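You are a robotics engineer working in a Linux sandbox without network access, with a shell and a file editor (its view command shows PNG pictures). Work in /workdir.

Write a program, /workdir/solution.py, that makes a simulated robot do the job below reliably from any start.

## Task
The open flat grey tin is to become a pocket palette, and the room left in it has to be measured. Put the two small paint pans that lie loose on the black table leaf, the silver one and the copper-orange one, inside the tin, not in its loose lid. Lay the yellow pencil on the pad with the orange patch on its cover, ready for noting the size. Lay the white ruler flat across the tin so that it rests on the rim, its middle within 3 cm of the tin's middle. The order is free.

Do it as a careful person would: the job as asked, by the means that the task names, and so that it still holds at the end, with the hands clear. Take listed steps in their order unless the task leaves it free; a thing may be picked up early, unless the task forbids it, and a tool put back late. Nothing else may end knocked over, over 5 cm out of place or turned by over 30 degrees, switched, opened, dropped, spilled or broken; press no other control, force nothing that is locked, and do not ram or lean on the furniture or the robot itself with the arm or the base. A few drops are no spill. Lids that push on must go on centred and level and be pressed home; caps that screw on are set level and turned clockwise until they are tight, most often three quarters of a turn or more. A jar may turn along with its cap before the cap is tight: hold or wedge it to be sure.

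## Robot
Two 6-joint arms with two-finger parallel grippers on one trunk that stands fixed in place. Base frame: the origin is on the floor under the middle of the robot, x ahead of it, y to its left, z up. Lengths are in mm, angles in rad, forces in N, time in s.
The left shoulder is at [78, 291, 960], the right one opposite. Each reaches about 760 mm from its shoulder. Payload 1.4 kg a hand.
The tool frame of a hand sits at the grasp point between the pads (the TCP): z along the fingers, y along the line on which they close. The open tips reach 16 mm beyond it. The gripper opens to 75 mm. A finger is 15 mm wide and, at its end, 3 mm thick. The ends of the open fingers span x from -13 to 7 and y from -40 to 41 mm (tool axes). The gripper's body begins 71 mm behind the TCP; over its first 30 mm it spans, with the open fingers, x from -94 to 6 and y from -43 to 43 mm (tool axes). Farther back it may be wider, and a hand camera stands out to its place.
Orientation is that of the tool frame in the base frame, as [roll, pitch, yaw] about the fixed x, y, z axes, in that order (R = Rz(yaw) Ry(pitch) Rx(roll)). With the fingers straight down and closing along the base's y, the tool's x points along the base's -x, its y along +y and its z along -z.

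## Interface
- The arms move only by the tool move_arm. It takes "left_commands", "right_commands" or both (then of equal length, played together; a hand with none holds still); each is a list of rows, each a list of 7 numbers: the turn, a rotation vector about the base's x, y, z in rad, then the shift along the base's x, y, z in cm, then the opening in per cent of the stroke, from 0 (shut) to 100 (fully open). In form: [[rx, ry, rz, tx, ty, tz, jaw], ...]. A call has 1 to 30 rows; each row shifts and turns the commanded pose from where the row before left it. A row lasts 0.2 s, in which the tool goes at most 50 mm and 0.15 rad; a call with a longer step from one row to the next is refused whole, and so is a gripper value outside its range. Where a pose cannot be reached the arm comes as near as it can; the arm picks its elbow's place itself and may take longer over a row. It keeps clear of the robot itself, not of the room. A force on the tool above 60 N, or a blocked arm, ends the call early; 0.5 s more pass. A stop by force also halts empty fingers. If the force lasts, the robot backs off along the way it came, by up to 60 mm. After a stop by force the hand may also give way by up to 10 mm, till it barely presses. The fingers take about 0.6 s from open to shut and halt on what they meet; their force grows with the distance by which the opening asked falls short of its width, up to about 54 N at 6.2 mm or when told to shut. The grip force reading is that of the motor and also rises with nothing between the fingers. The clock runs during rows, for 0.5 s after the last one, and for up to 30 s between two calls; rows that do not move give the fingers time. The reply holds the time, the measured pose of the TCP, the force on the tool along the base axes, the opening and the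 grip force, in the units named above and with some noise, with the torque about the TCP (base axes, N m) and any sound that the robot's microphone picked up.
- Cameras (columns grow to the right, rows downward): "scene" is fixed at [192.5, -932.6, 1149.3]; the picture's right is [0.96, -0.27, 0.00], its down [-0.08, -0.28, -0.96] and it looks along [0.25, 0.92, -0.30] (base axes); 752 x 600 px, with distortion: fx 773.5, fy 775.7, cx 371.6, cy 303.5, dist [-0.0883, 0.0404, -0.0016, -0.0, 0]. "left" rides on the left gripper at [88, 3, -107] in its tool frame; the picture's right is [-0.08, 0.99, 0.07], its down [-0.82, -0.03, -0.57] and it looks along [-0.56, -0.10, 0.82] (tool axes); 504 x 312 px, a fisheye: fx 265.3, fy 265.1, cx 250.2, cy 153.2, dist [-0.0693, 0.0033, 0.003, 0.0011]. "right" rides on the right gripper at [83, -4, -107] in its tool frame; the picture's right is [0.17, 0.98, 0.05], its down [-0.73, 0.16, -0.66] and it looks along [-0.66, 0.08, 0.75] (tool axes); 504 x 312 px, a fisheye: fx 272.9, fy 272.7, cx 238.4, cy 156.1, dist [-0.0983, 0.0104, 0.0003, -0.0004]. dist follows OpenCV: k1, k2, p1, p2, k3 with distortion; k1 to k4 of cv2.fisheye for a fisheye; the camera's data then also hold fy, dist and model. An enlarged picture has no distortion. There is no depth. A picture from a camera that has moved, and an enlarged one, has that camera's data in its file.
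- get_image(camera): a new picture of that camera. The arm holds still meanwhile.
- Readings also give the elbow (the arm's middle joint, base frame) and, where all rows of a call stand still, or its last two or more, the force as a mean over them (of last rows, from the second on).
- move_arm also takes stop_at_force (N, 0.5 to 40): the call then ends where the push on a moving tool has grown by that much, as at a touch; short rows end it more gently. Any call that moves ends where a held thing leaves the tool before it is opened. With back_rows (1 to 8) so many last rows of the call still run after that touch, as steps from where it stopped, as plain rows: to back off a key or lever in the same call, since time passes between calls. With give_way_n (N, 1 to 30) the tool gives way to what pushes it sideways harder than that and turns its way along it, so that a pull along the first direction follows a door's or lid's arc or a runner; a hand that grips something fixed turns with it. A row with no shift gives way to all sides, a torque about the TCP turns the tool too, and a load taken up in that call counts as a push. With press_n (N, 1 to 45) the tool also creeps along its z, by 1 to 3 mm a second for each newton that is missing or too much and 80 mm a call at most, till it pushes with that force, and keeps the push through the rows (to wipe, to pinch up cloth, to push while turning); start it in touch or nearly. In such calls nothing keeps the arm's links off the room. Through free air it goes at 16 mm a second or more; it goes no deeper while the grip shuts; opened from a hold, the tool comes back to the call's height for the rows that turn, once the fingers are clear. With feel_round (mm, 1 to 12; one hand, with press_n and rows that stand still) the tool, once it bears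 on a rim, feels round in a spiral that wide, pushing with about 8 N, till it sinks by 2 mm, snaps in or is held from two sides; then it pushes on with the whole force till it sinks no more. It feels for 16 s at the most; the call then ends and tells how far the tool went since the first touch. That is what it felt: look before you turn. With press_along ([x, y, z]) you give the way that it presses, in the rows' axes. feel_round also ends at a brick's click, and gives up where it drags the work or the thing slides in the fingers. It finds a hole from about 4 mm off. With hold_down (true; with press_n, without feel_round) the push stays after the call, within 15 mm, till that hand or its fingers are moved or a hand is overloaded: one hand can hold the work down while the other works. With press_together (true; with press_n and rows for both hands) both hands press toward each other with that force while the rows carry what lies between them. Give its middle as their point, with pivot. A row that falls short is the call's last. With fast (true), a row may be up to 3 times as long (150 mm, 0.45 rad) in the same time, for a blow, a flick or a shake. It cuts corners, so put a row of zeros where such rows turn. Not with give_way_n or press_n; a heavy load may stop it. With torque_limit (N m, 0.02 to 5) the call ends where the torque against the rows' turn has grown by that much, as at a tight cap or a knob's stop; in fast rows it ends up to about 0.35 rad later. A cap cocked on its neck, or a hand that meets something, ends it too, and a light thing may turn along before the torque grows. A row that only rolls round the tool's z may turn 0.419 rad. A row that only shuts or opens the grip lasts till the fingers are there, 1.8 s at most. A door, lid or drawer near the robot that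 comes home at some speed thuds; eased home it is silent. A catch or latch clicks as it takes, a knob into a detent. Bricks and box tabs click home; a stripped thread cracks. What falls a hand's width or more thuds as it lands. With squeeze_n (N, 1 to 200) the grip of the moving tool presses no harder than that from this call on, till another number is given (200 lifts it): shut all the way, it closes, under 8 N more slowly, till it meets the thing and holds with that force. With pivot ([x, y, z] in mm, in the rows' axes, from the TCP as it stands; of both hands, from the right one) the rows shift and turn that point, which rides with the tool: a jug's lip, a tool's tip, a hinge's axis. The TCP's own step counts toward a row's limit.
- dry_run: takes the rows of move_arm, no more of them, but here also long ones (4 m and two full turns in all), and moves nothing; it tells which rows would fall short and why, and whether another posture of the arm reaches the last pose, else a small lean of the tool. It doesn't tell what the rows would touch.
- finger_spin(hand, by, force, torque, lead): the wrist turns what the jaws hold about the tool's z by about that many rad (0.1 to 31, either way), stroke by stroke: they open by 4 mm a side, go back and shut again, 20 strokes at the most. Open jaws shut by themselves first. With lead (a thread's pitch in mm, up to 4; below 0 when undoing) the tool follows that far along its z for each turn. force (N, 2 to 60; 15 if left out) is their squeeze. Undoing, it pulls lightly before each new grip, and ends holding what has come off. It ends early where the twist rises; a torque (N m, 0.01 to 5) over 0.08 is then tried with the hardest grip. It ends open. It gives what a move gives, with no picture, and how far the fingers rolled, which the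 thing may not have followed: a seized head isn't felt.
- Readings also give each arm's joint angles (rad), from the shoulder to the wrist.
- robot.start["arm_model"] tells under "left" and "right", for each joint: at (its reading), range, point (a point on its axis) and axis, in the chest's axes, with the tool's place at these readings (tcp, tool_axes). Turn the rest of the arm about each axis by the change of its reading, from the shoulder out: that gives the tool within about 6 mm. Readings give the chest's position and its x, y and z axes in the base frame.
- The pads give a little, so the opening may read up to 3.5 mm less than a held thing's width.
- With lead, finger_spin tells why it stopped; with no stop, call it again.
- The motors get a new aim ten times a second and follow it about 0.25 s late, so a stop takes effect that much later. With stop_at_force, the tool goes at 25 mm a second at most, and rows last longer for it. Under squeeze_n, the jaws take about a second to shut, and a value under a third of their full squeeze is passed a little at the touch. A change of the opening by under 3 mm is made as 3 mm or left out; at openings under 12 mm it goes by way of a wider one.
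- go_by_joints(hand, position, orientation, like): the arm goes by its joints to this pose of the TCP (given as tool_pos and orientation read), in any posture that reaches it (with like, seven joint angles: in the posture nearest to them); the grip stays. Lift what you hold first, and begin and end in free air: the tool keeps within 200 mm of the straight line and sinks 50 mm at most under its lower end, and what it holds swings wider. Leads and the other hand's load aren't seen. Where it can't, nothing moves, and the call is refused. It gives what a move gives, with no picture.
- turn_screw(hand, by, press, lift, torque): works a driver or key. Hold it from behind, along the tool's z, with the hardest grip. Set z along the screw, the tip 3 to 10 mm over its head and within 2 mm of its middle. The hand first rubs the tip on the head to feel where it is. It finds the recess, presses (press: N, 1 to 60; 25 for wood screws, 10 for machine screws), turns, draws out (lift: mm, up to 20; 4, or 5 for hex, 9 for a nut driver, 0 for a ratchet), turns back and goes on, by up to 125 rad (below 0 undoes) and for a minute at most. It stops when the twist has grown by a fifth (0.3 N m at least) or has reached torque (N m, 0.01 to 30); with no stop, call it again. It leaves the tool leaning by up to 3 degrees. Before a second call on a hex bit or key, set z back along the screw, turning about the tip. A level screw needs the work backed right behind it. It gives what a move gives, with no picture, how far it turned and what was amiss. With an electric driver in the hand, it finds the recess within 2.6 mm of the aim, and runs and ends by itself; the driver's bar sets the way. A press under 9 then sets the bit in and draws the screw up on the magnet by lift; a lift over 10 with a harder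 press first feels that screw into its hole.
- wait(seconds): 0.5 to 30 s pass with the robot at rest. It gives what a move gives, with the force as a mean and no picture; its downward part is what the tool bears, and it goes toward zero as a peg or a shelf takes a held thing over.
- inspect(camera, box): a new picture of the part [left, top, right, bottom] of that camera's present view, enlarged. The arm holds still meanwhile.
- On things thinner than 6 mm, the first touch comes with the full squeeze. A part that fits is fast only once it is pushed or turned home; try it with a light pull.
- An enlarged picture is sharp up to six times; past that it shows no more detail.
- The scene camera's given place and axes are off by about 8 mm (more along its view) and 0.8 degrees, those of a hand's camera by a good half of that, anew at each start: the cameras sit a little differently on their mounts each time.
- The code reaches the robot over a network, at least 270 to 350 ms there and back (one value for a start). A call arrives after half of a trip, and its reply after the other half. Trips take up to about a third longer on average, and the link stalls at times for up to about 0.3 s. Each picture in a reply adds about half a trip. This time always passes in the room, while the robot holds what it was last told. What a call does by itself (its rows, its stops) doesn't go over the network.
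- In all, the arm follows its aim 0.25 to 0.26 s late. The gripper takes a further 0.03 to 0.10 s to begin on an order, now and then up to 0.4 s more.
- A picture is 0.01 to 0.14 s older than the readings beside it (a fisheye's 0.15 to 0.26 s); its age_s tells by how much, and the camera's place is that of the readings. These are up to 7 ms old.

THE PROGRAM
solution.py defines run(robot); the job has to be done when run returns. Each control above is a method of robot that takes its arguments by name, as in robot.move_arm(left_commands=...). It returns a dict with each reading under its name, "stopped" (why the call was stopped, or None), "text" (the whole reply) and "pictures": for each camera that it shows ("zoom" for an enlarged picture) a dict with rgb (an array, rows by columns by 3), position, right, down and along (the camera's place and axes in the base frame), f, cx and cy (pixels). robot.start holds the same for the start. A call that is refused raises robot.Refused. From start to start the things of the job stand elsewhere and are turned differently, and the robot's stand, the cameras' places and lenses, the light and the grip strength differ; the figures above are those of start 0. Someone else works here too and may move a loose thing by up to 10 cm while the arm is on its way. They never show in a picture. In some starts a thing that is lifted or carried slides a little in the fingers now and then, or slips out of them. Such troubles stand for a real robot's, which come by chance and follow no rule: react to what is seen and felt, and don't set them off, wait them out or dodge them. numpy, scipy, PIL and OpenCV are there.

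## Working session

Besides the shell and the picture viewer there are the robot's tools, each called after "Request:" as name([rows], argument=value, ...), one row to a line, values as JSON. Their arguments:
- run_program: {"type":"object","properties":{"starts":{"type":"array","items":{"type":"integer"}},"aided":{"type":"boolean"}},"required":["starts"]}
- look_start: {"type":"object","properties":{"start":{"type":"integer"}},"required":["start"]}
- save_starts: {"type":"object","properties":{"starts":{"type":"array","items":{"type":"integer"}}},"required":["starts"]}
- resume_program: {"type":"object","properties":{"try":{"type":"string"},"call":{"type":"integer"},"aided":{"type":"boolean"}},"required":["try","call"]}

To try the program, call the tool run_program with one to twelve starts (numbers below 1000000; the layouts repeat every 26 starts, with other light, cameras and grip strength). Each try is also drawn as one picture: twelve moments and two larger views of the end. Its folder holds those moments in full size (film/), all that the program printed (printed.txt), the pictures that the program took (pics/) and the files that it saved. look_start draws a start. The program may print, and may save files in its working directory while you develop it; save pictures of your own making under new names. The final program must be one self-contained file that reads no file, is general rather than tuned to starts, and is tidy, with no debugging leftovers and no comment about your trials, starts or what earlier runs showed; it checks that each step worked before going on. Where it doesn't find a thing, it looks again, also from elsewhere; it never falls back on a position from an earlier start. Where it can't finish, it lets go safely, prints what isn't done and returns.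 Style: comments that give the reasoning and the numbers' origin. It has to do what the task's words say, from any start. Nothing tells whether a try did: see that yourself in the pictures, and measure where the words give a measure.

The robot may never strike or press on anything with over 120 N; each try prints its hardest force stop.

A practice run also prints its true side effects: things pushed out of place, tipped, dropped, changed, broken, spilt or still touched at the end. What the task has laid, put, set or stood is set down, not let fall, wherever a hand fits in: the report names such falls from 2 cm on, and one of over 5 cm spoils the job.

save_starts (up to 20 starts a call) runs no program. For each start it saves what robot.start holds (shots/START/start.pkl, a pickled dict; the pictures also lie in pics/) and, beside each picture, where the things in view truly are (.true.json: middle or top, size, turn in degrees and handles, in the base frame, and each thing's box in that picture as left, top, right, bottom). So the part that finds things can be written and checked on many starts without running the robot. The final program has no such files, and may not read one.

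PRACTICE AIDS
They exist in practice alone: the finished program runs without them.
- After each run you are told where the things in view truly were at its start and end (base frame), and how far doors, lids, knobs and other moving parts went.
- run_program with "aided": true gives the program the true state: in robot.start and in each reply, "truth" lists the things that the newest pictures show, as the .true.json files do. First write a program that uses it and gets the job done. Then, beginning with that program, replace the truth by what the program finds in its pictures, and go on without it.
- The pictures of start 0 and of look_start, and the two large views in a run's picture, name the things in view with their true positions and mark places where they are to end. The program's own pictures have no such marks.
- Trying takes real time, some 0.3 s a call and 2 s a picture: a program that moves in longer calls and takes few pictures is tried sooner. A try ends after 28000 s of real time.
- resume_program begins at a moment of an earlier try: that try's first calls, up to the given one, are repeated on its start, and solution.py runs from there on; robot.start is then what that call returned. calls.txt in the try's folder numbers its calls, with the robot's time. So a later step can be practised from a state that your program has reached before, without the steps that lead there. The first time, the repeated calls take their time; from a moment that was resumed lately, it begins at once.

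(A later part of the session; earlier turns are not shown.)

```bash
cd /workdir && wc -l src/*.py && cat src/e_job.py
```

```text
  236 src/a_geom.py
  457 src/b_vision.py
  230 src/c_map.py
  195 src/d_plan.py
  372 src/e_job.py
 1490 total
# ---------------------------------------------------------------- moving

TRAVEL = 145    # the empty TCP's height on its way: the fingertips pass 35 mm over a water glass
CARRY = 34      # a load's underside on its way: 16 mm over the tin's rim, and no deep fall if it slips
PARKED = (300, 400, 990, 0, 0, 0)
# Friction holds each joint back from its aim by at least this much, whichever way it last moved.
LAG = np.array([2.5, 9, 6.5, 3.5, 4, 4]) / 1000
# Aimed this far ahead, the shoulder lowers a free hand by some 5 mm, or presses it on with some 4 N.
LEAN = np.array([0, 21, 0, 0, 0, 0]) / 1000


def debug(*args):
    pass


class Setback(Exception):
    """A step did not work out; the job goes on from a fresh look."""


class Mover:
    """Takes the hands to stances in the map."""

    def __init__(self, robot, arms, world):
        self.robot, self.arms, self.world = robot, arms, world
        self.jaws = {arm: arm.opening for arm in arms}
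        # Rows count from the last aim, which no reading tells, so it is kept by dead reckoning.
        # doubt is the variance of that reckoning, as a multiple of the variance of one arrival.
        self.aims = {arm: arm.reading for arm in arms}
        self.doubt = dict.fromkeys(arms, 0.0)

    def send(self, joints, **options):
        """Aim each arm at these postures in turn, in rows that fit the limits of a row and of a call."""
        steps = {}
        for arm, postures in joints.items():
            aims = np.array([self.aims[arm], *arm.tool(np.array(postures), Arm.AS_READ)])
            steps[arm] = np.c_[turn_between(aims[:-1], aims[1:]), np.diff(aims[:, :3, 3], axis=0)]
            self.aims[arm] = aims[-1]
        self.play(steps, **options)

    def play(self, steps, **options):
        sizes = [np.linalg.norm(rows.reshape(-1, 2, 3), axis=2) / [0.145, 49] for rows in steps.values()]
        parts = np.max(sizes, axis=(0, 2)).astype(int) + 1
        commands = {}
        for arm, rows in steps.items():
            rows = np.repeat(rows / parts[:, None], parts, axis=0) / [1, 1, 1, 10, 10, 10]
            jaw = float(min(100 * self.jaws[arm] / STROKE, 100))
            commands[arm.name + "_commands"] = [row + [jaw] for row in rows.tolist()]
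        for first in range(0, parts.sum(), 30):
            try:
                reply = self.robot.move_arm(**{key: rows[first:first + 30] for key, rows in commands.items()}, **options)
            except self.robot.Refused as refusal:
                reply = {**self.robot.wait(seconds=0.5), "stopped": refusal}
            for arm in self.arms:
                arm.read(reply)
            if reply["stopped"]:
                for arm in steps:
                    self.aims[arm], self.doubt[arm] = arm.reading, 10
                raise Setback(f"a move was stopped ({reply['stopped']})")

    def follow(self, paths, pace=24, free=True):
        """Go through each arm's stances with a soft start and stop, at a mean of pace mm a row.

        Where the hand ends in free air, its miss corrects a doubtful reckoning of the aim.
        """
        paths = {arm: np.array([arm.unwound(s) for s in (arm.stance(), *path)]) for arm, path in paths.items()}
        # A radian counts as 310 mm, as in the limits of a row.
        marks = {arm: np.r_[0, np.linalg.norm(np.diff(path, axis=0) * [1, 1, 1, 310, 310, 310], axis=1).cumsum()]
                 for arm, path in paths.items()}
        length = max(mark[-1] for mark in marks.values())
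        t = np.linspace(0, 1, int(min(length / pace, max(27, length / 28))) + 3)
        t = np.r_[t * t * (3 - 2 * t), 1]
        postures, ends = {}, {}
        for arm, path in paths.items():
            joints = arm.joints_for(np.transpose([np.interp(t * marks[arm][-1], marks[arm], part) for part in path.T]))
            ways = [np.zeros(6)]
            for change in np.diff(joints, axis=0):    # where a joint turns back, its aim leaps across the lag
                ways.append(np.clip(ways[-1] + change / 0.004, -1, 1))
            postures[arm], ends[arm] = (joints + LAG * ways)[1:], arm.tool(joints[-1], Arm.AS_READ)
        self.send(postures)
        for arm, end in ends.items():
            debug("  miss", arm.name, length, arm.joints[2], (arm.unwound(arm.stance()) - paths[arm][-1]) * [1, 1, 1, 57, 57, 57], free)
            if free:
                self.doubt[arm] /= 1 + self.doubt[arm]
                miss = np.r_[turn_between(end, arm.reading), (arm.reading - end)[:3, 3]] * self.doubt[arm]
                self.aims[arm] = frame((twist(miss) @ self.aims[arm])[:3, :3], self.aims[arm][:3, 3] + miss[3:])

    def hover(self, arm, stance, pace=6):
        """Go to a stance low over the things; friction can leave the hand a centimetre too low at first."""
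        for _ in range(3):
            self.follow({arm: [stance]}, pace)
            if arm.stance()[2] > stance[2] - 7:
                break

    def touch_down(self, arm, stance):
        """Sink to the stance and on, until the hand stops following; return how far above the stance that is."""
        self.follow({arm: [raised(stance, 0.8 * (arm.stance()[2] - stance[2])), stance]}, 4, free=False)
        for _ in range(6):
            height = arm.stance()[2]
            self.send({arm: [arm.joints + LEAN] * 2})
            debug("  touch", (arm.unwound(arm.stance()) - arm.unwound(stance)) * [1, 1, 1, 57, 57, 57], arm.stance()[2] - height)
            if arm.stance()[2] > height - 1.2:
                break
        return arm.stance()[2] - stance[2]

    def set_jaws(self, arm, opening):
        self.jaws[arm] = opening
        self.play({arm: np.zeros((2, 6))}, squeeze_n=30)

    def aloft(self, arm, stance):
        return arm.within_reach(raised(stance, max(self.world.z + TRAVEL - stance[2], 0)))

    def travel(self, arm, stance, opening):
        """Up, across and down to the stance, with an empty hand and the other one out of the way."""
        for other in self.arms:
            if other is not arm:
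                self.park(other)
        self.jaws[arm] = opening
        self.follow({arm: [self.aloft(arm, arm.stance()), self.aloft(arm, stance), stance]})

    def park(self, arm):
        if np.linalg.norm((arm.stance() - arm.own(PARKED))[:3]) > 40:
            self.follow({arm: [self.aloft(arm, arm.stance()), arm.own(PARKED)]})


# ---------------------------------------------------------------- the job

# Stances of the left hand; the right one mirrors them. None is lower than the hands may start.
FACING_WALL = (400, 300, 1060, 0, 0, 1.1)
VIEWS = [(330, 140, 990, 0, 0, 0), (440, 170, 945, 0.9, 0.03, 0.03), (460, 180, 945, -0.15, 0, 0.5),
         (430, 330, 950, -0.2, 0, 0.1), (460, 360, 945, -1.3, -0.05, 0)]

Load = namedtuple("Load", "arm thing held width origin")    # held: the thing's frame in the tool's axes


class Job:
    def __init__(self, robot):
        self.robot = robot
        self.arms = [Arm(name, robot.start) for name in ("left", "right")]
        self.cameras = {arm: Camera(robot.start["pictures"][arm.name if arm else "scene"], arm)
                        for arm in (*self.arms, None)}
        for arm in self.arms:
            arm.lens = self.cameras[arm].mount[:3, 3]
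        self.world = Map(780)
        self.mover = Mover(robot, self.arms, self.world)
        self.planner = None
        self.load = None
        self.latest = None    # the newest picture

    # ------------------------------------------------------------ looking

    def picture(self, arm):
        """A new picture from this arm's camera, or for None from the scene's."""
        name = arm.name if arm else "scene"
        picture = Picture(self.cameras[arm], self.robot.get_image(camera=name)["pictures"][name])
        picture.prepare(self.world.z, self.arms)
        return picture

    def survey(self):
        fingers = {arm: [] for arm in self.arms}
        for opening in (STROKE, 26):
            self.mover.jaws = dict.fromkeys(self.arms, opening)
            self.mover.follow({arm: [arm.own(FACING_WALL)] for arm in self.arms})
            self.mover.send({arm: np.zeros((2, 6)) for arm in self.arms})
            for arm in self.arms:
                fingers[arm].append(self.picture(arm))
        for arm in self.arms:
            if not seat_camera(self.cameras[arm], fingers[arm]):
                print("NOT SEATED", arm.name)
        pictures = [self.picture(None)]
        self.mover.jaws = dict.fromkeys(self.arms, 0)
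        for view in VIEWS:
            self.mover.follow({arm: [arm.own(view)] for arm in self.arms})
            pictures += [self.picture(arm) for arm in self.arms]
        self.world.build(pictures)
        self.planner = Planner(self.world, pictures)
        debug("map", self)

    def look(self, arm, *wanted):
        """Refine the map by a new picture, which has to show the wanted things where the map has them."""
        self.latest = self.picture(arm)
        if self.load:
            self.latest.hide(carry(self.load.arm.true_tool() @ self.load.held, self.load.thing.body(3)))
        self.world.update(self.latest, wanted)
        missing = [name for name in wanted if name not in self.world.things]
        debug("look", self, arm, wanted, [name for name in wanted if name not in missing], self.latest)
        if missing:
            raise Setback(f"the {' and the '.join(missing)} did not show where expected")

    def lookouts(self, place):
        """Arms and stances whose cameras have the place well ahead of the fingers, from different sides."""
        for arm in sorted(self.arms, key=lambda arm: np.linalg.norm(arm.foot[:2] - place)):
            for turn in (0, 0.8, -0.8):
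                heading = np.arctan2(*(place - arm.foot[:2])[::-1]) - turn * arm.side
                spot = place - 100 * np.array([np.cos(heading), np.sin(heading)])
                yield arm, arm.within_reach(np.r_[max(spot[0], 270), spot[1], self.world.z + TRAVEL, heading, 0, 0.25])

    def find(self, name):
        """Search for a thing that is not on the map: round where it was last known, then all over the leaf."""
        searches = [(view, (WORK_X, WORK_Y)) for place in grid([560], [100, -200, 330])
                    for view in itertools.islice(self.lookouts(place), 2)]
        if name in self.world.lost:
            place = self.world.lost[name][:2]
            reach = 130 + KINDS[name].length / 2    # it may have been moved by 100 mm
            searches[:0] = [(view, place[:, None] + [-reach, reach]) for view in self.lookouts(place)]
        pictures = []
        for (arm, stance), area in searches:
            self.mover.travel(arm, stance, 0)
            self.look(arm)
            pictures.append(self.latest)
            if len(pictures) > 1 and self.world.rediscover(name, pictures, *area):
                debug("found", name, self.world.things[name].pose * [1, 1, 57.3, 100, 100, 1, 57.3, 57.3])
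                return
        raise Setback(f"the {name} is nowhere to be seen")

    def review(self):
        """See from above that all that was done still holds."""
        for target in ("pad", "tin"):
            placed = [name for name in TARGET if TARGET[name] == target and self.world.done(name)]
            if placed:
                arm, stance = next(self.lookouts(self.world.things[target].pose[:2]))
                self.mover.travel(arm, stance, STROKE)
                self.look(arm, target, *placed)

    # ------------------------------------------------------------ handling

    def pick(self, arm, name, grip):
        def aim(above):
            return raised(self.planner.grip_stances(self.world.things[name], [grip])[0], above)

        width = float(span(self.world.things[name], grip.turn))
        self.mover.travel(arm, arm.within_reach(aim(50)), width + 2 * grip.play)
        self.look(arm, name)
        self.mover.hover(arm, aim(24))
        self.look(arm, name)
        above = self.mover.touch_down(arm, aim(0))
        if above < 5:
            self.mover.set_jaws(arm, 0)
        debug("gripped", above, arm.opening)
        if not -4.5 < arm.opening - width < 3:    # the pads give by up to 3.5 mm
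            self.mover.set_jaws(arm, max(width + 2 * grip.play, arm.opening + 6))
            self.back_off(arm)
            raise Setback(f"the fingers missed the {name}")
        # Shutting has centred the thing and turned it square to the fingers.
        thing, stance = self.world.things.pop(name), arm.stance()
        tool = tool_frame(raised(stance, -above))
        pinch = shift(*carry(tool, [PINCH])[0])
        squaring = pinch @ spin("z", wrap(stance[3] - thing.pose[2] - grip.turn)) @ np.linalg.inv(pinch)
        held = np.linalg.inv(tool) @ squaring @ pose_frame(thing.pose, self.world.z)
        held[1, 3] = 0
        self.load = Load(arm, thing, held, arm.opening, stance)
        self.lift()

    def holding(self):
        return self.load.arm.opening > self.load.width - 3.5

    def lift(self):
        arm = self.load.arm
        height = (arm.true_tool() @ self.load.held)[2, 3] - self.world.z
        self.mover.hover(arm, raised(arm.stance(), CARRY - height))

    def bring(self, stance):
        arm, thing, held = self.load[:3]
        self.mover.follow({arm: self.planner.best_path(arm, thing, held, arm.stance(), stance)}, 12)

    def put(self, stopover):
        def plan(leans, pull):
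            if not self.holding():
                raise Setback(f"the {thing.name} has slipped out")
            goals, costs = self.planner.stopovers(thing) if stopover else self.planner.goals(thing)
            here = arm.true_tool() @ self.load.held
            away = np.c_[goals[:, :2] - here[:2, 3], 60 * wrap(goals[:, 2] - np.arctan2(here[1, 0], here[0, 0]))]
            costs = costs + pull * np.linalg.norm(away, axis=1)
            cost, stance, goal = self.planner.best_place(arm, thing, self.load.held, arm.opening, leans, goals, costs)
            debug("place", cost, stance)
            if stance is None:
                raise Setback(f"no place for the {thing.name} is within reach")
            return stance, goal[3]

        arm, thing = self.load[:2]
        targets = [] if stopover else [TARGET[thing.name]]
        self.look(arm)
        leans = self.load.origin[4:] + grid([0], np.arange(-6, 7, 1.5) * DEG)
        stance, seat = plan(leans[leans[:, 1] < 43 * DEG], 0)
        self.bring(raised(stance, CARRY - seat))
        self.look(arm, *targets)
        stance, seat = plan(stance[None, 4:], 0.04)
        if np.linalg.norm((stance - arm.stance())[:2]) > 7:
            self.mover.hover(arm, raised(stance, CARRY - seat))
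        above = self.mover.touch_down(arm, stance)
        debug("set down", above, arm.opening)
        if abs(above) > 6 or not self.holding():
            raise Setback(f"the {thing.name} did not come down on its seat")
        self.let_go(seat)
        for target in targets:    # the touch may have shifted it
            self.world.things[target] = Thing(target, self.world.things[target].pose)
        self.look(arm, *targets, thing.name)

    def let_go(self, seat):
        """Stop pressing, open just enough, rise clear, and enter the load in the map where the hand left it."""
        arm, thing, held = self.load[:3]
        self.mover.send({arm: [arm.joints + LEAN / 3]})
        place = arm.true_tool() @ held
        pose = np.r_[place[:2, 3], np.arctan2(place[1, 0], place[0, 0]), thing.pose[3:5], seat, 0, 0]
        self.load, self.world.things[thing.name] = None, Thing(thing.name, pose)
        self.mover.set_jaws(arm, arm.opening + (9 if thing.name in PANS else 14))
        self.back_off(arm)

    def back_off(self, arm):
        self.mover.follow({arm: [raised(arm.stance(), 25), arm.within_reach(raised(arm.stance(), 55))]}, 7)

    def transfer(self, name, stopovers=(False, True)):
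        """Take the thing to its target; where no one grip reaches both, to a spot in between."""
        for stopover in stopovers:
            cost, arm, grip = self.planner.best_grip(self.arms, self.world.things[name], stopover)
            if arm:
                debug("plan", name, cost, arm.name, np.array(grip) * [57.3, 1, 57.3, 57.3, 57.3, 1], stopover)
                self.pick(arm, name, grip)
                self.put(stopover)
                return
        raise Setback(f"the {name} is out of reach")

    def unload(self):
        """After a setback, put a load back where it was taken from, or note that it is gone."""
        arm, thing, held, _, origin = self.load
        if self.holding():
            self.lift()
            self.bring(raised(origin, CARRY - thing.pose[5]))
            self.mover.touch_down(arm, origin)
            self.let_go(thing.pose[5])
        else:
            place = arm.true_tool() @ held
            pose = np.r_[place[:2, 3], np.arctan2(place[1, 0], place[0, 0]), thing.pose[3:]]
            self.load, self.world.lost[thing.name] = None, self.world.resting(thing.name, pose)

    def advance(self, name):
        """One go at getting this thing to its target."""
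        if self.load:
            self.unload()
        for needed in (TARGET[name], name):
            if needed not in self.world.things:
                self.find(needed)
        if self.world.done(name):
            return
        if name in PANS and self.world.done("ruler"):    # it bars the way into the tin
            self.transfer("ruler", [True])
        self.transfer(name)

    def work(self):
        self.survey()
        goes = Counter()
        while goes["review"] < 4:
            todo = [name for name in TARGET if not self.world.done(name) and goes[name] < 6]
            goes[todo[0] if todo else "review"] += 1
            try:
                if todo:
                    self.advance(todo[0])
                elif self.load:
                    self.unload()
                else:
                    self.review()
                    break
            except Setback as setback:
                print("SETBACK", setback)
                if "nowhere" in str(setback):
                    goes[todo[0]] += 5
        for arm in self.arms:
            self.mover.park(arm)
        print("NOT DONE", [name for name in TARGET if not self.world.done(name)])


def run(robot):
    Job(robot).work()
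```

```bash
cd /workdir && cat src/c_map.py
```

```text
# ---------------------------------------------------------------- the map

TARGET = {"silver pan": "tin", "copper pan": "tin", "pencil": "pad", "ruler": "tin"}
FLOOR = 3.5    # of the tin
SEAT = {"silver pan": FLOOR, "copper pan": FLOOR, "pencil": KINDS["pad"].height, "ruler": KINDS["tin"].height}


class Thing:
    """A thing for as long as it lies in one place; once moved it becomes a new Thing."""

    def __init__(self, name, pose, flat=True):
        self.name, self.kind = name, KINDS[name]
        mean = np.r_[pose[:3], pose[3] if name == "pencil" else 1, 1, pose[5:]]
        seat = [1e-2, 1e-4, 1e-4] if flat else [8, 0.2, 1e-4 if name == "pencil" else 0.2]
        self.place = Unknown([25, 25, 0.5, self.kind.spread, 0.015, *seat], mean)

    @property
    def pose(self):
        return self.place.value

    def half_sizes(self):
        """Half the length and width. Point and ferrule add up to 22 mm to each end of a pencil's yellow part."""
        return np.array([self.kind.length * self.pose[3] / 2 + 22 * (self.name == "pencil"), self.kind.width / 2])

    def footprint(self):
        a, b = self.half_sizes()
        return grid(np.linspace(-a, a, int(a / 12) + 2), [-b, 0, b] if self.name in PANS else [-b, b], [0])

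    def body(self, margin):
        return grid([-1, 1], [-1, 1], [0, 1]) * [*self.half_sizes() + margin, self.kind.height]

    def outside(self, points):
        """How far points lie outside the outline, seen from above; below 0 they are within it."""
        excess = abs((points[..., :2] - self.pose[:2]) @ spin("z", self.pose[2])[:2, :2]) - self.half_sizes()
        return np.linalg.norm(np.maximum(excess, 0), axis=-1) + np.minimum(excess.max(-1), 0)

    def top(self, points):
        """Its height under these points. The tin's wall is 3 mm thick."""
        gap = self.outside(points)
        hollow = (gap < -3) & (self.name in ("tin", "lid"))
        return np.where(gap < 0, self.pose[5] + np.where(hollow, FLOOR, self.kind.height), 0)


def agreed(traces, radius):
    """The largest group of traces that lie within radius of one of them, the fullest first."""
    groups = [[other for other in traces if np.linalg.norm(other.pose[:2] - seen.pose[:2]) < radius]
              for seen in traces]
    best = max(groups, key=lambda group: sum(t.support * t.share for t in group), default=[])
    return sorted(best, key=lambda t: -t.share)


class Map:
    """The things, the table's height and the robot's errors, fitted to all edges seen so far."""

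    def __init__(self, table_guess):
        self.table = Unknown([30], table_guess)
        self.things = {}
        self.lost = {}    # the last known poses of things that have gone from the map
        self.sightings = []

    @property
    def z(self):
        return self.table.value[0]

    def done(self, name):
        """Whether the map has the thing where the job wants it."""
        thing, target = self.things.get(name), self.things.get(TARGET[name])
        if not (thing and target):
            return False
        underside = carry(pose_frame(thing.pose, 0), thing.footprint())
        if abs(underside[:, 2] - SEAT[name]).max() > 6:
            return False
        if name == "ruler":    # 8 of the 30 mm allowed are kept for the map's error
            return np.linalg.norm(thing.pose[:2] - target.pose[:2]) < 22
        return target.outside(thing.pose) < -15 if name == "pencil" else target.outside(underside).max() < 1

    def note(self, thing, seen):
        if np.cos(seen.pose[2] - thing.pose[2]) < 0:    # outlines look the same after half a turn
            seen = seen._replace(points=seen.points * [-1, -1, 1])
        self.sightings.append((thing, seen))

    def build(self, pictures):
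        """Begin with loosely matched whole things, which calibrates the arms; then search again strictly."""
        for strict in (False, True):
            names, tolerance, radius = (KINDS, 0.08, 20) if strict else (NEEDED, 0.2, 90)
            found = [seen for picture in pictures for seen in detect(picture, self.z, names, tolerance)]
            self.things, self.sightings = {}, []
            for name in names:
                group = agreed([seen for seen in found if seen.name == name], radius)
                if strict and name in NEEDED and len(group) < 2:
                    scanned = [seen for picture in pictures for seen in self.candidates(picture, name, WORK_X, WORK_Y)]
                    group = max(group, agreed(scanned, radius), key=len)
                if group:
                    self.things[name] = Thing(name, group[0].pose)
                for seen in group:
                    self.note(self.things[name], seen)
            self.solve((3, 2, 1) if strict else (40, 20, 10, 6, 4, 2, 1, 1), pictures)
        self.sightings = []
        for picture in pictures:
            self.match(picture, self.things)
        self.solve((1, 0.5, 0.5), pictures)

    def update(self, picture, wanted):
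        """Take in a new picture. Wanted things that it doesn't show near their mapped places are lost.

        A new posture can be 15 mm off in the arm's model, so they are sought widely and correct it.
        The uppermost come first, as they hide what lies under them.
        """
        for name, thing in sorted(self.things.items(), key=lambda item: -item[1].pose[5]):
            body = carry(pose_frame(thing.pose, self.z), thing.body(2))
            if name in wanted and (name not in PANS or sample(picture.clear, picture.project(body)).mean() > 0.7):
                seen = seek(picture, name, thing.pose, self.z, 18)
                debug("  seek", name, seen and seen.support, seen and seen.share, seen and sides_found(seen))
                if not convincing(seen):
                    self.lost[name] = self.things.pop(name).pose
                    continue
                self.note(thing, seen)
                self.solve((20, 6, 2, 1), [picture])
                if picture.play.surprise() > 5:    # no error of the arm explains it: the thing was nudged
                    debug("  NUDGED", name, picture.play.surprise())
                    self.things[name] = Thing(name, seen.pose)
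                    self.sightings[-1] = self.things[name], seen
                    self.solve((6, 2, 1), [picture])
            if thing.pose[5] > 2 * FLOOR:
                picture.hide(carry(pose_frame(self.things[name].pose, self.z), thing.body(2)))
        self.match(picture, [name for name in self.things if name not in wanted])
        self.solve((1, 0.5), [picture])

    def match(self, picture, names):
        """Note those of these things on the leaf that the picture shows just where the map has them."""
        for name in names:
            thing = self.things[name]
            seen = trace(picture, name, thing.pose, self.z) if on_leaf(thing.pose) else None
            allowed = 3 + 0.012 * np.linalg.norm(picture.eye[:2] - thing.pose[:2])
            if (seen and seen.support > 0.85 and seen.share > 0.3
                    and np.linalg.norm(seen.pose[:2] - thing.pose[:2]) < allowed
                    and abs(seen.pose[2] - thing.pose[2]) < allowed / (thing.kind.length / 2)):
                self.note(thing, seen)

    def resting(self, name, pose):
        """The pose with the height and tilt at which the thing's middle lies lowest on the other things.

        Its outermost 4 mm are left out: by that much a thing beside another may seem to overlap it.
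        """
        if name not in TARGET:
            return pose
        a, b = np.maximum(Thing(name, pose).half_sizes() - 4, 1)
        spots = grid(np.linspace(-a, a, int(a) + 1), np.linspace(-b, b, int(b) + 1), [1])
        places = carry(shift(*pose[:2]) @ spin("z", pose[2]), spots)
        below = [thing.top(places) for other, thing in self.things.items() if other != name and thing.pose[5] < 15]
        slope_x, slope_y, height = optimize.linprog([0, 0, 1], -spots, -np.max([0 * places[:, 0], *below], 0),
                                                    bounds=[(-1, 1), (-b / 12, b / 12), (0, None)]).x
        return np.r_[pose[:5], height, -np.arctan(slope_x), np.arctan(slope_y)]

    def candidates(self, picture, name, xs, ys):
        """Traces of what may be this thing. A pan has to show all four sides, or the ruler's end would do."""
        found = []
        for pose in scan(picture, name, self.lost.get(name, np.ones(5))[3:5], self.z, xs, ys):
            # What lies higher than the scan took it to be is nearer to the camera.
            pose[:2] += (picture.eye[:2] - pose[:2]) * self.resting(name, pose)[5] / (picture.eye[2] - self.z)
            seen = seek(picture, name, self.resting(name, pose), self.z, 6)
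            if (convincing(seen) and seen.share > 0.55 and sides_found(seen).sum() >= 3 + (name in PANS)
                    and looks_right(picture, name, seen.pose, self.z)):
                found.append(seen)
        return distinct(found)

    def rediscover(self, name, pictures, xs, ys):
        """Put a lost thing back on the map if the newest picture shows it and an earlier one bears that out."""
        unmoved = [seek(pictures[-1], name, self.lost[name], self.z, 12)] if name in self.lost else []
        for seen in sorted(filter(convincing, unmoved + self.candidates(pictures[-1], name, xs, ys)),
                           key=lambda t: -t.support * t.share):
            others = list(filter(convincing, (seek(picture, name, seen.pose, self.z, 9) for picture in pictures[:-1])))
            debug("  candidate", name, seen.pose, seen.support, seen.share, len(others))
            if others:
                pose = self.resting(name, seen.pose)
                self.things[name] = Thing(name, pose, flat=on_leaf(pose))
                for sighting in (seen, *others):
                    self.note(self.things[name], sighting)
                self.solve((6, 2, 1, 0.5), pictures)
                self._move_riders(name)
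                return True
        return False

    def _move_riders(self, name):
        """What lay in or on a thing that was moved is expected to have gone with it."""
        now = self.things[name].pose
        before = self.lost.pop(name, now)
        turn = wrap(now[2] - before[2], np.pi)
        for rider, thing in self.things.items():
            if TARGET.get(rider) == name and not on_leaf(thing.pose):
                place = now[:2] + spin("z", turn)[:2, :2] @ (thing.pose - before)[:2]
                self.things[rider] = Thing(rider, np.r_[place, thing.pose[2] + turn, thing.pose[3:]])

    def solve(self, scales, pictures=()):
        """Gauss-Newton steps over all sightings; each scale (px) is where an edge counts as an outlier."""
        # The lid's rounded shoulders give it no outline sharp enough to calibrate on.
        sightings = [(thing, seen) for thing, seen in self.sightings if thing.name != "lid"]
        used = list(dict.fromkeys(seen.picture for _, seen in sightings))
        unknowns = list(dict.fromkeys([self.table] + [thing.place for thing, _ in sightings]
                                      + [u for picture in used for u in picture.unknowns]))
        ends = np.cumsum([len(u.value) for u in unknowns])
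        index = {u: np.arange(end - len(u.value), end) for u, end in zip(unknowns, ends)}
        for scale in scales:
            information, pull = np.zeros((ends[-1], ends[-1])), np.zeros(ends[-1])
            for u, at in index.items():
                information[np.ix_(at, at)], pull[at] = u.information, u.information @ (u.mean - u.value)
            sensitivity = {picture: picture.sensitivity() for picture in used}
            for thing, seen in sightings:
                miss, slope = self._linearise(thing, seen, sensitivity[seen.picture])
                # An edge point is good to 0.25 px, but its neighbours share its error: count it as 0.8 px.
                weighted = slope.T / (0.8 ** 2 * (1 + (miss / scale) ** 2) * max(scale, 1))
                at = np.concatenate([index[u] for u in (self.table, thing.place, *seen.picture.unknowns)])
                information[np.ix_(at, at)] += weighted @ slope
                pull[at] += weighted @ miss
            step = np.linalg.solve(information, pull)
            for u, at in index.items():
                u.value = u.value + step[at]
            for picture in (*used, *pictures):
                picture.locate()

    def _linearise(self, thing, seen, sensitivity):
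        picture = seen.picture
        points, *varied = lay(seen.points, thing.pose + 1e-5 * np.eye(9, 8, -1), self.z)
        pixels = picture.project(points + 0.01 * np.eye(4, 3, -1)[:, None])
        gain = np.sum((pixels[1:] - pixels[0]) * seen.normals, 2).T * 100    # px across the edge per mm
        by_pose = np.sum((varied - points) * gain, 2).T * 1e5
        by_camera = -np.hstack([np.cross(points - picture.eye, gain), gain]) @ sensitivity
        return np.sum((seen.edges - pixels[0]) * seen.normals, 1), np.c_[gain[:, 2], by_pose, by_camera]
```

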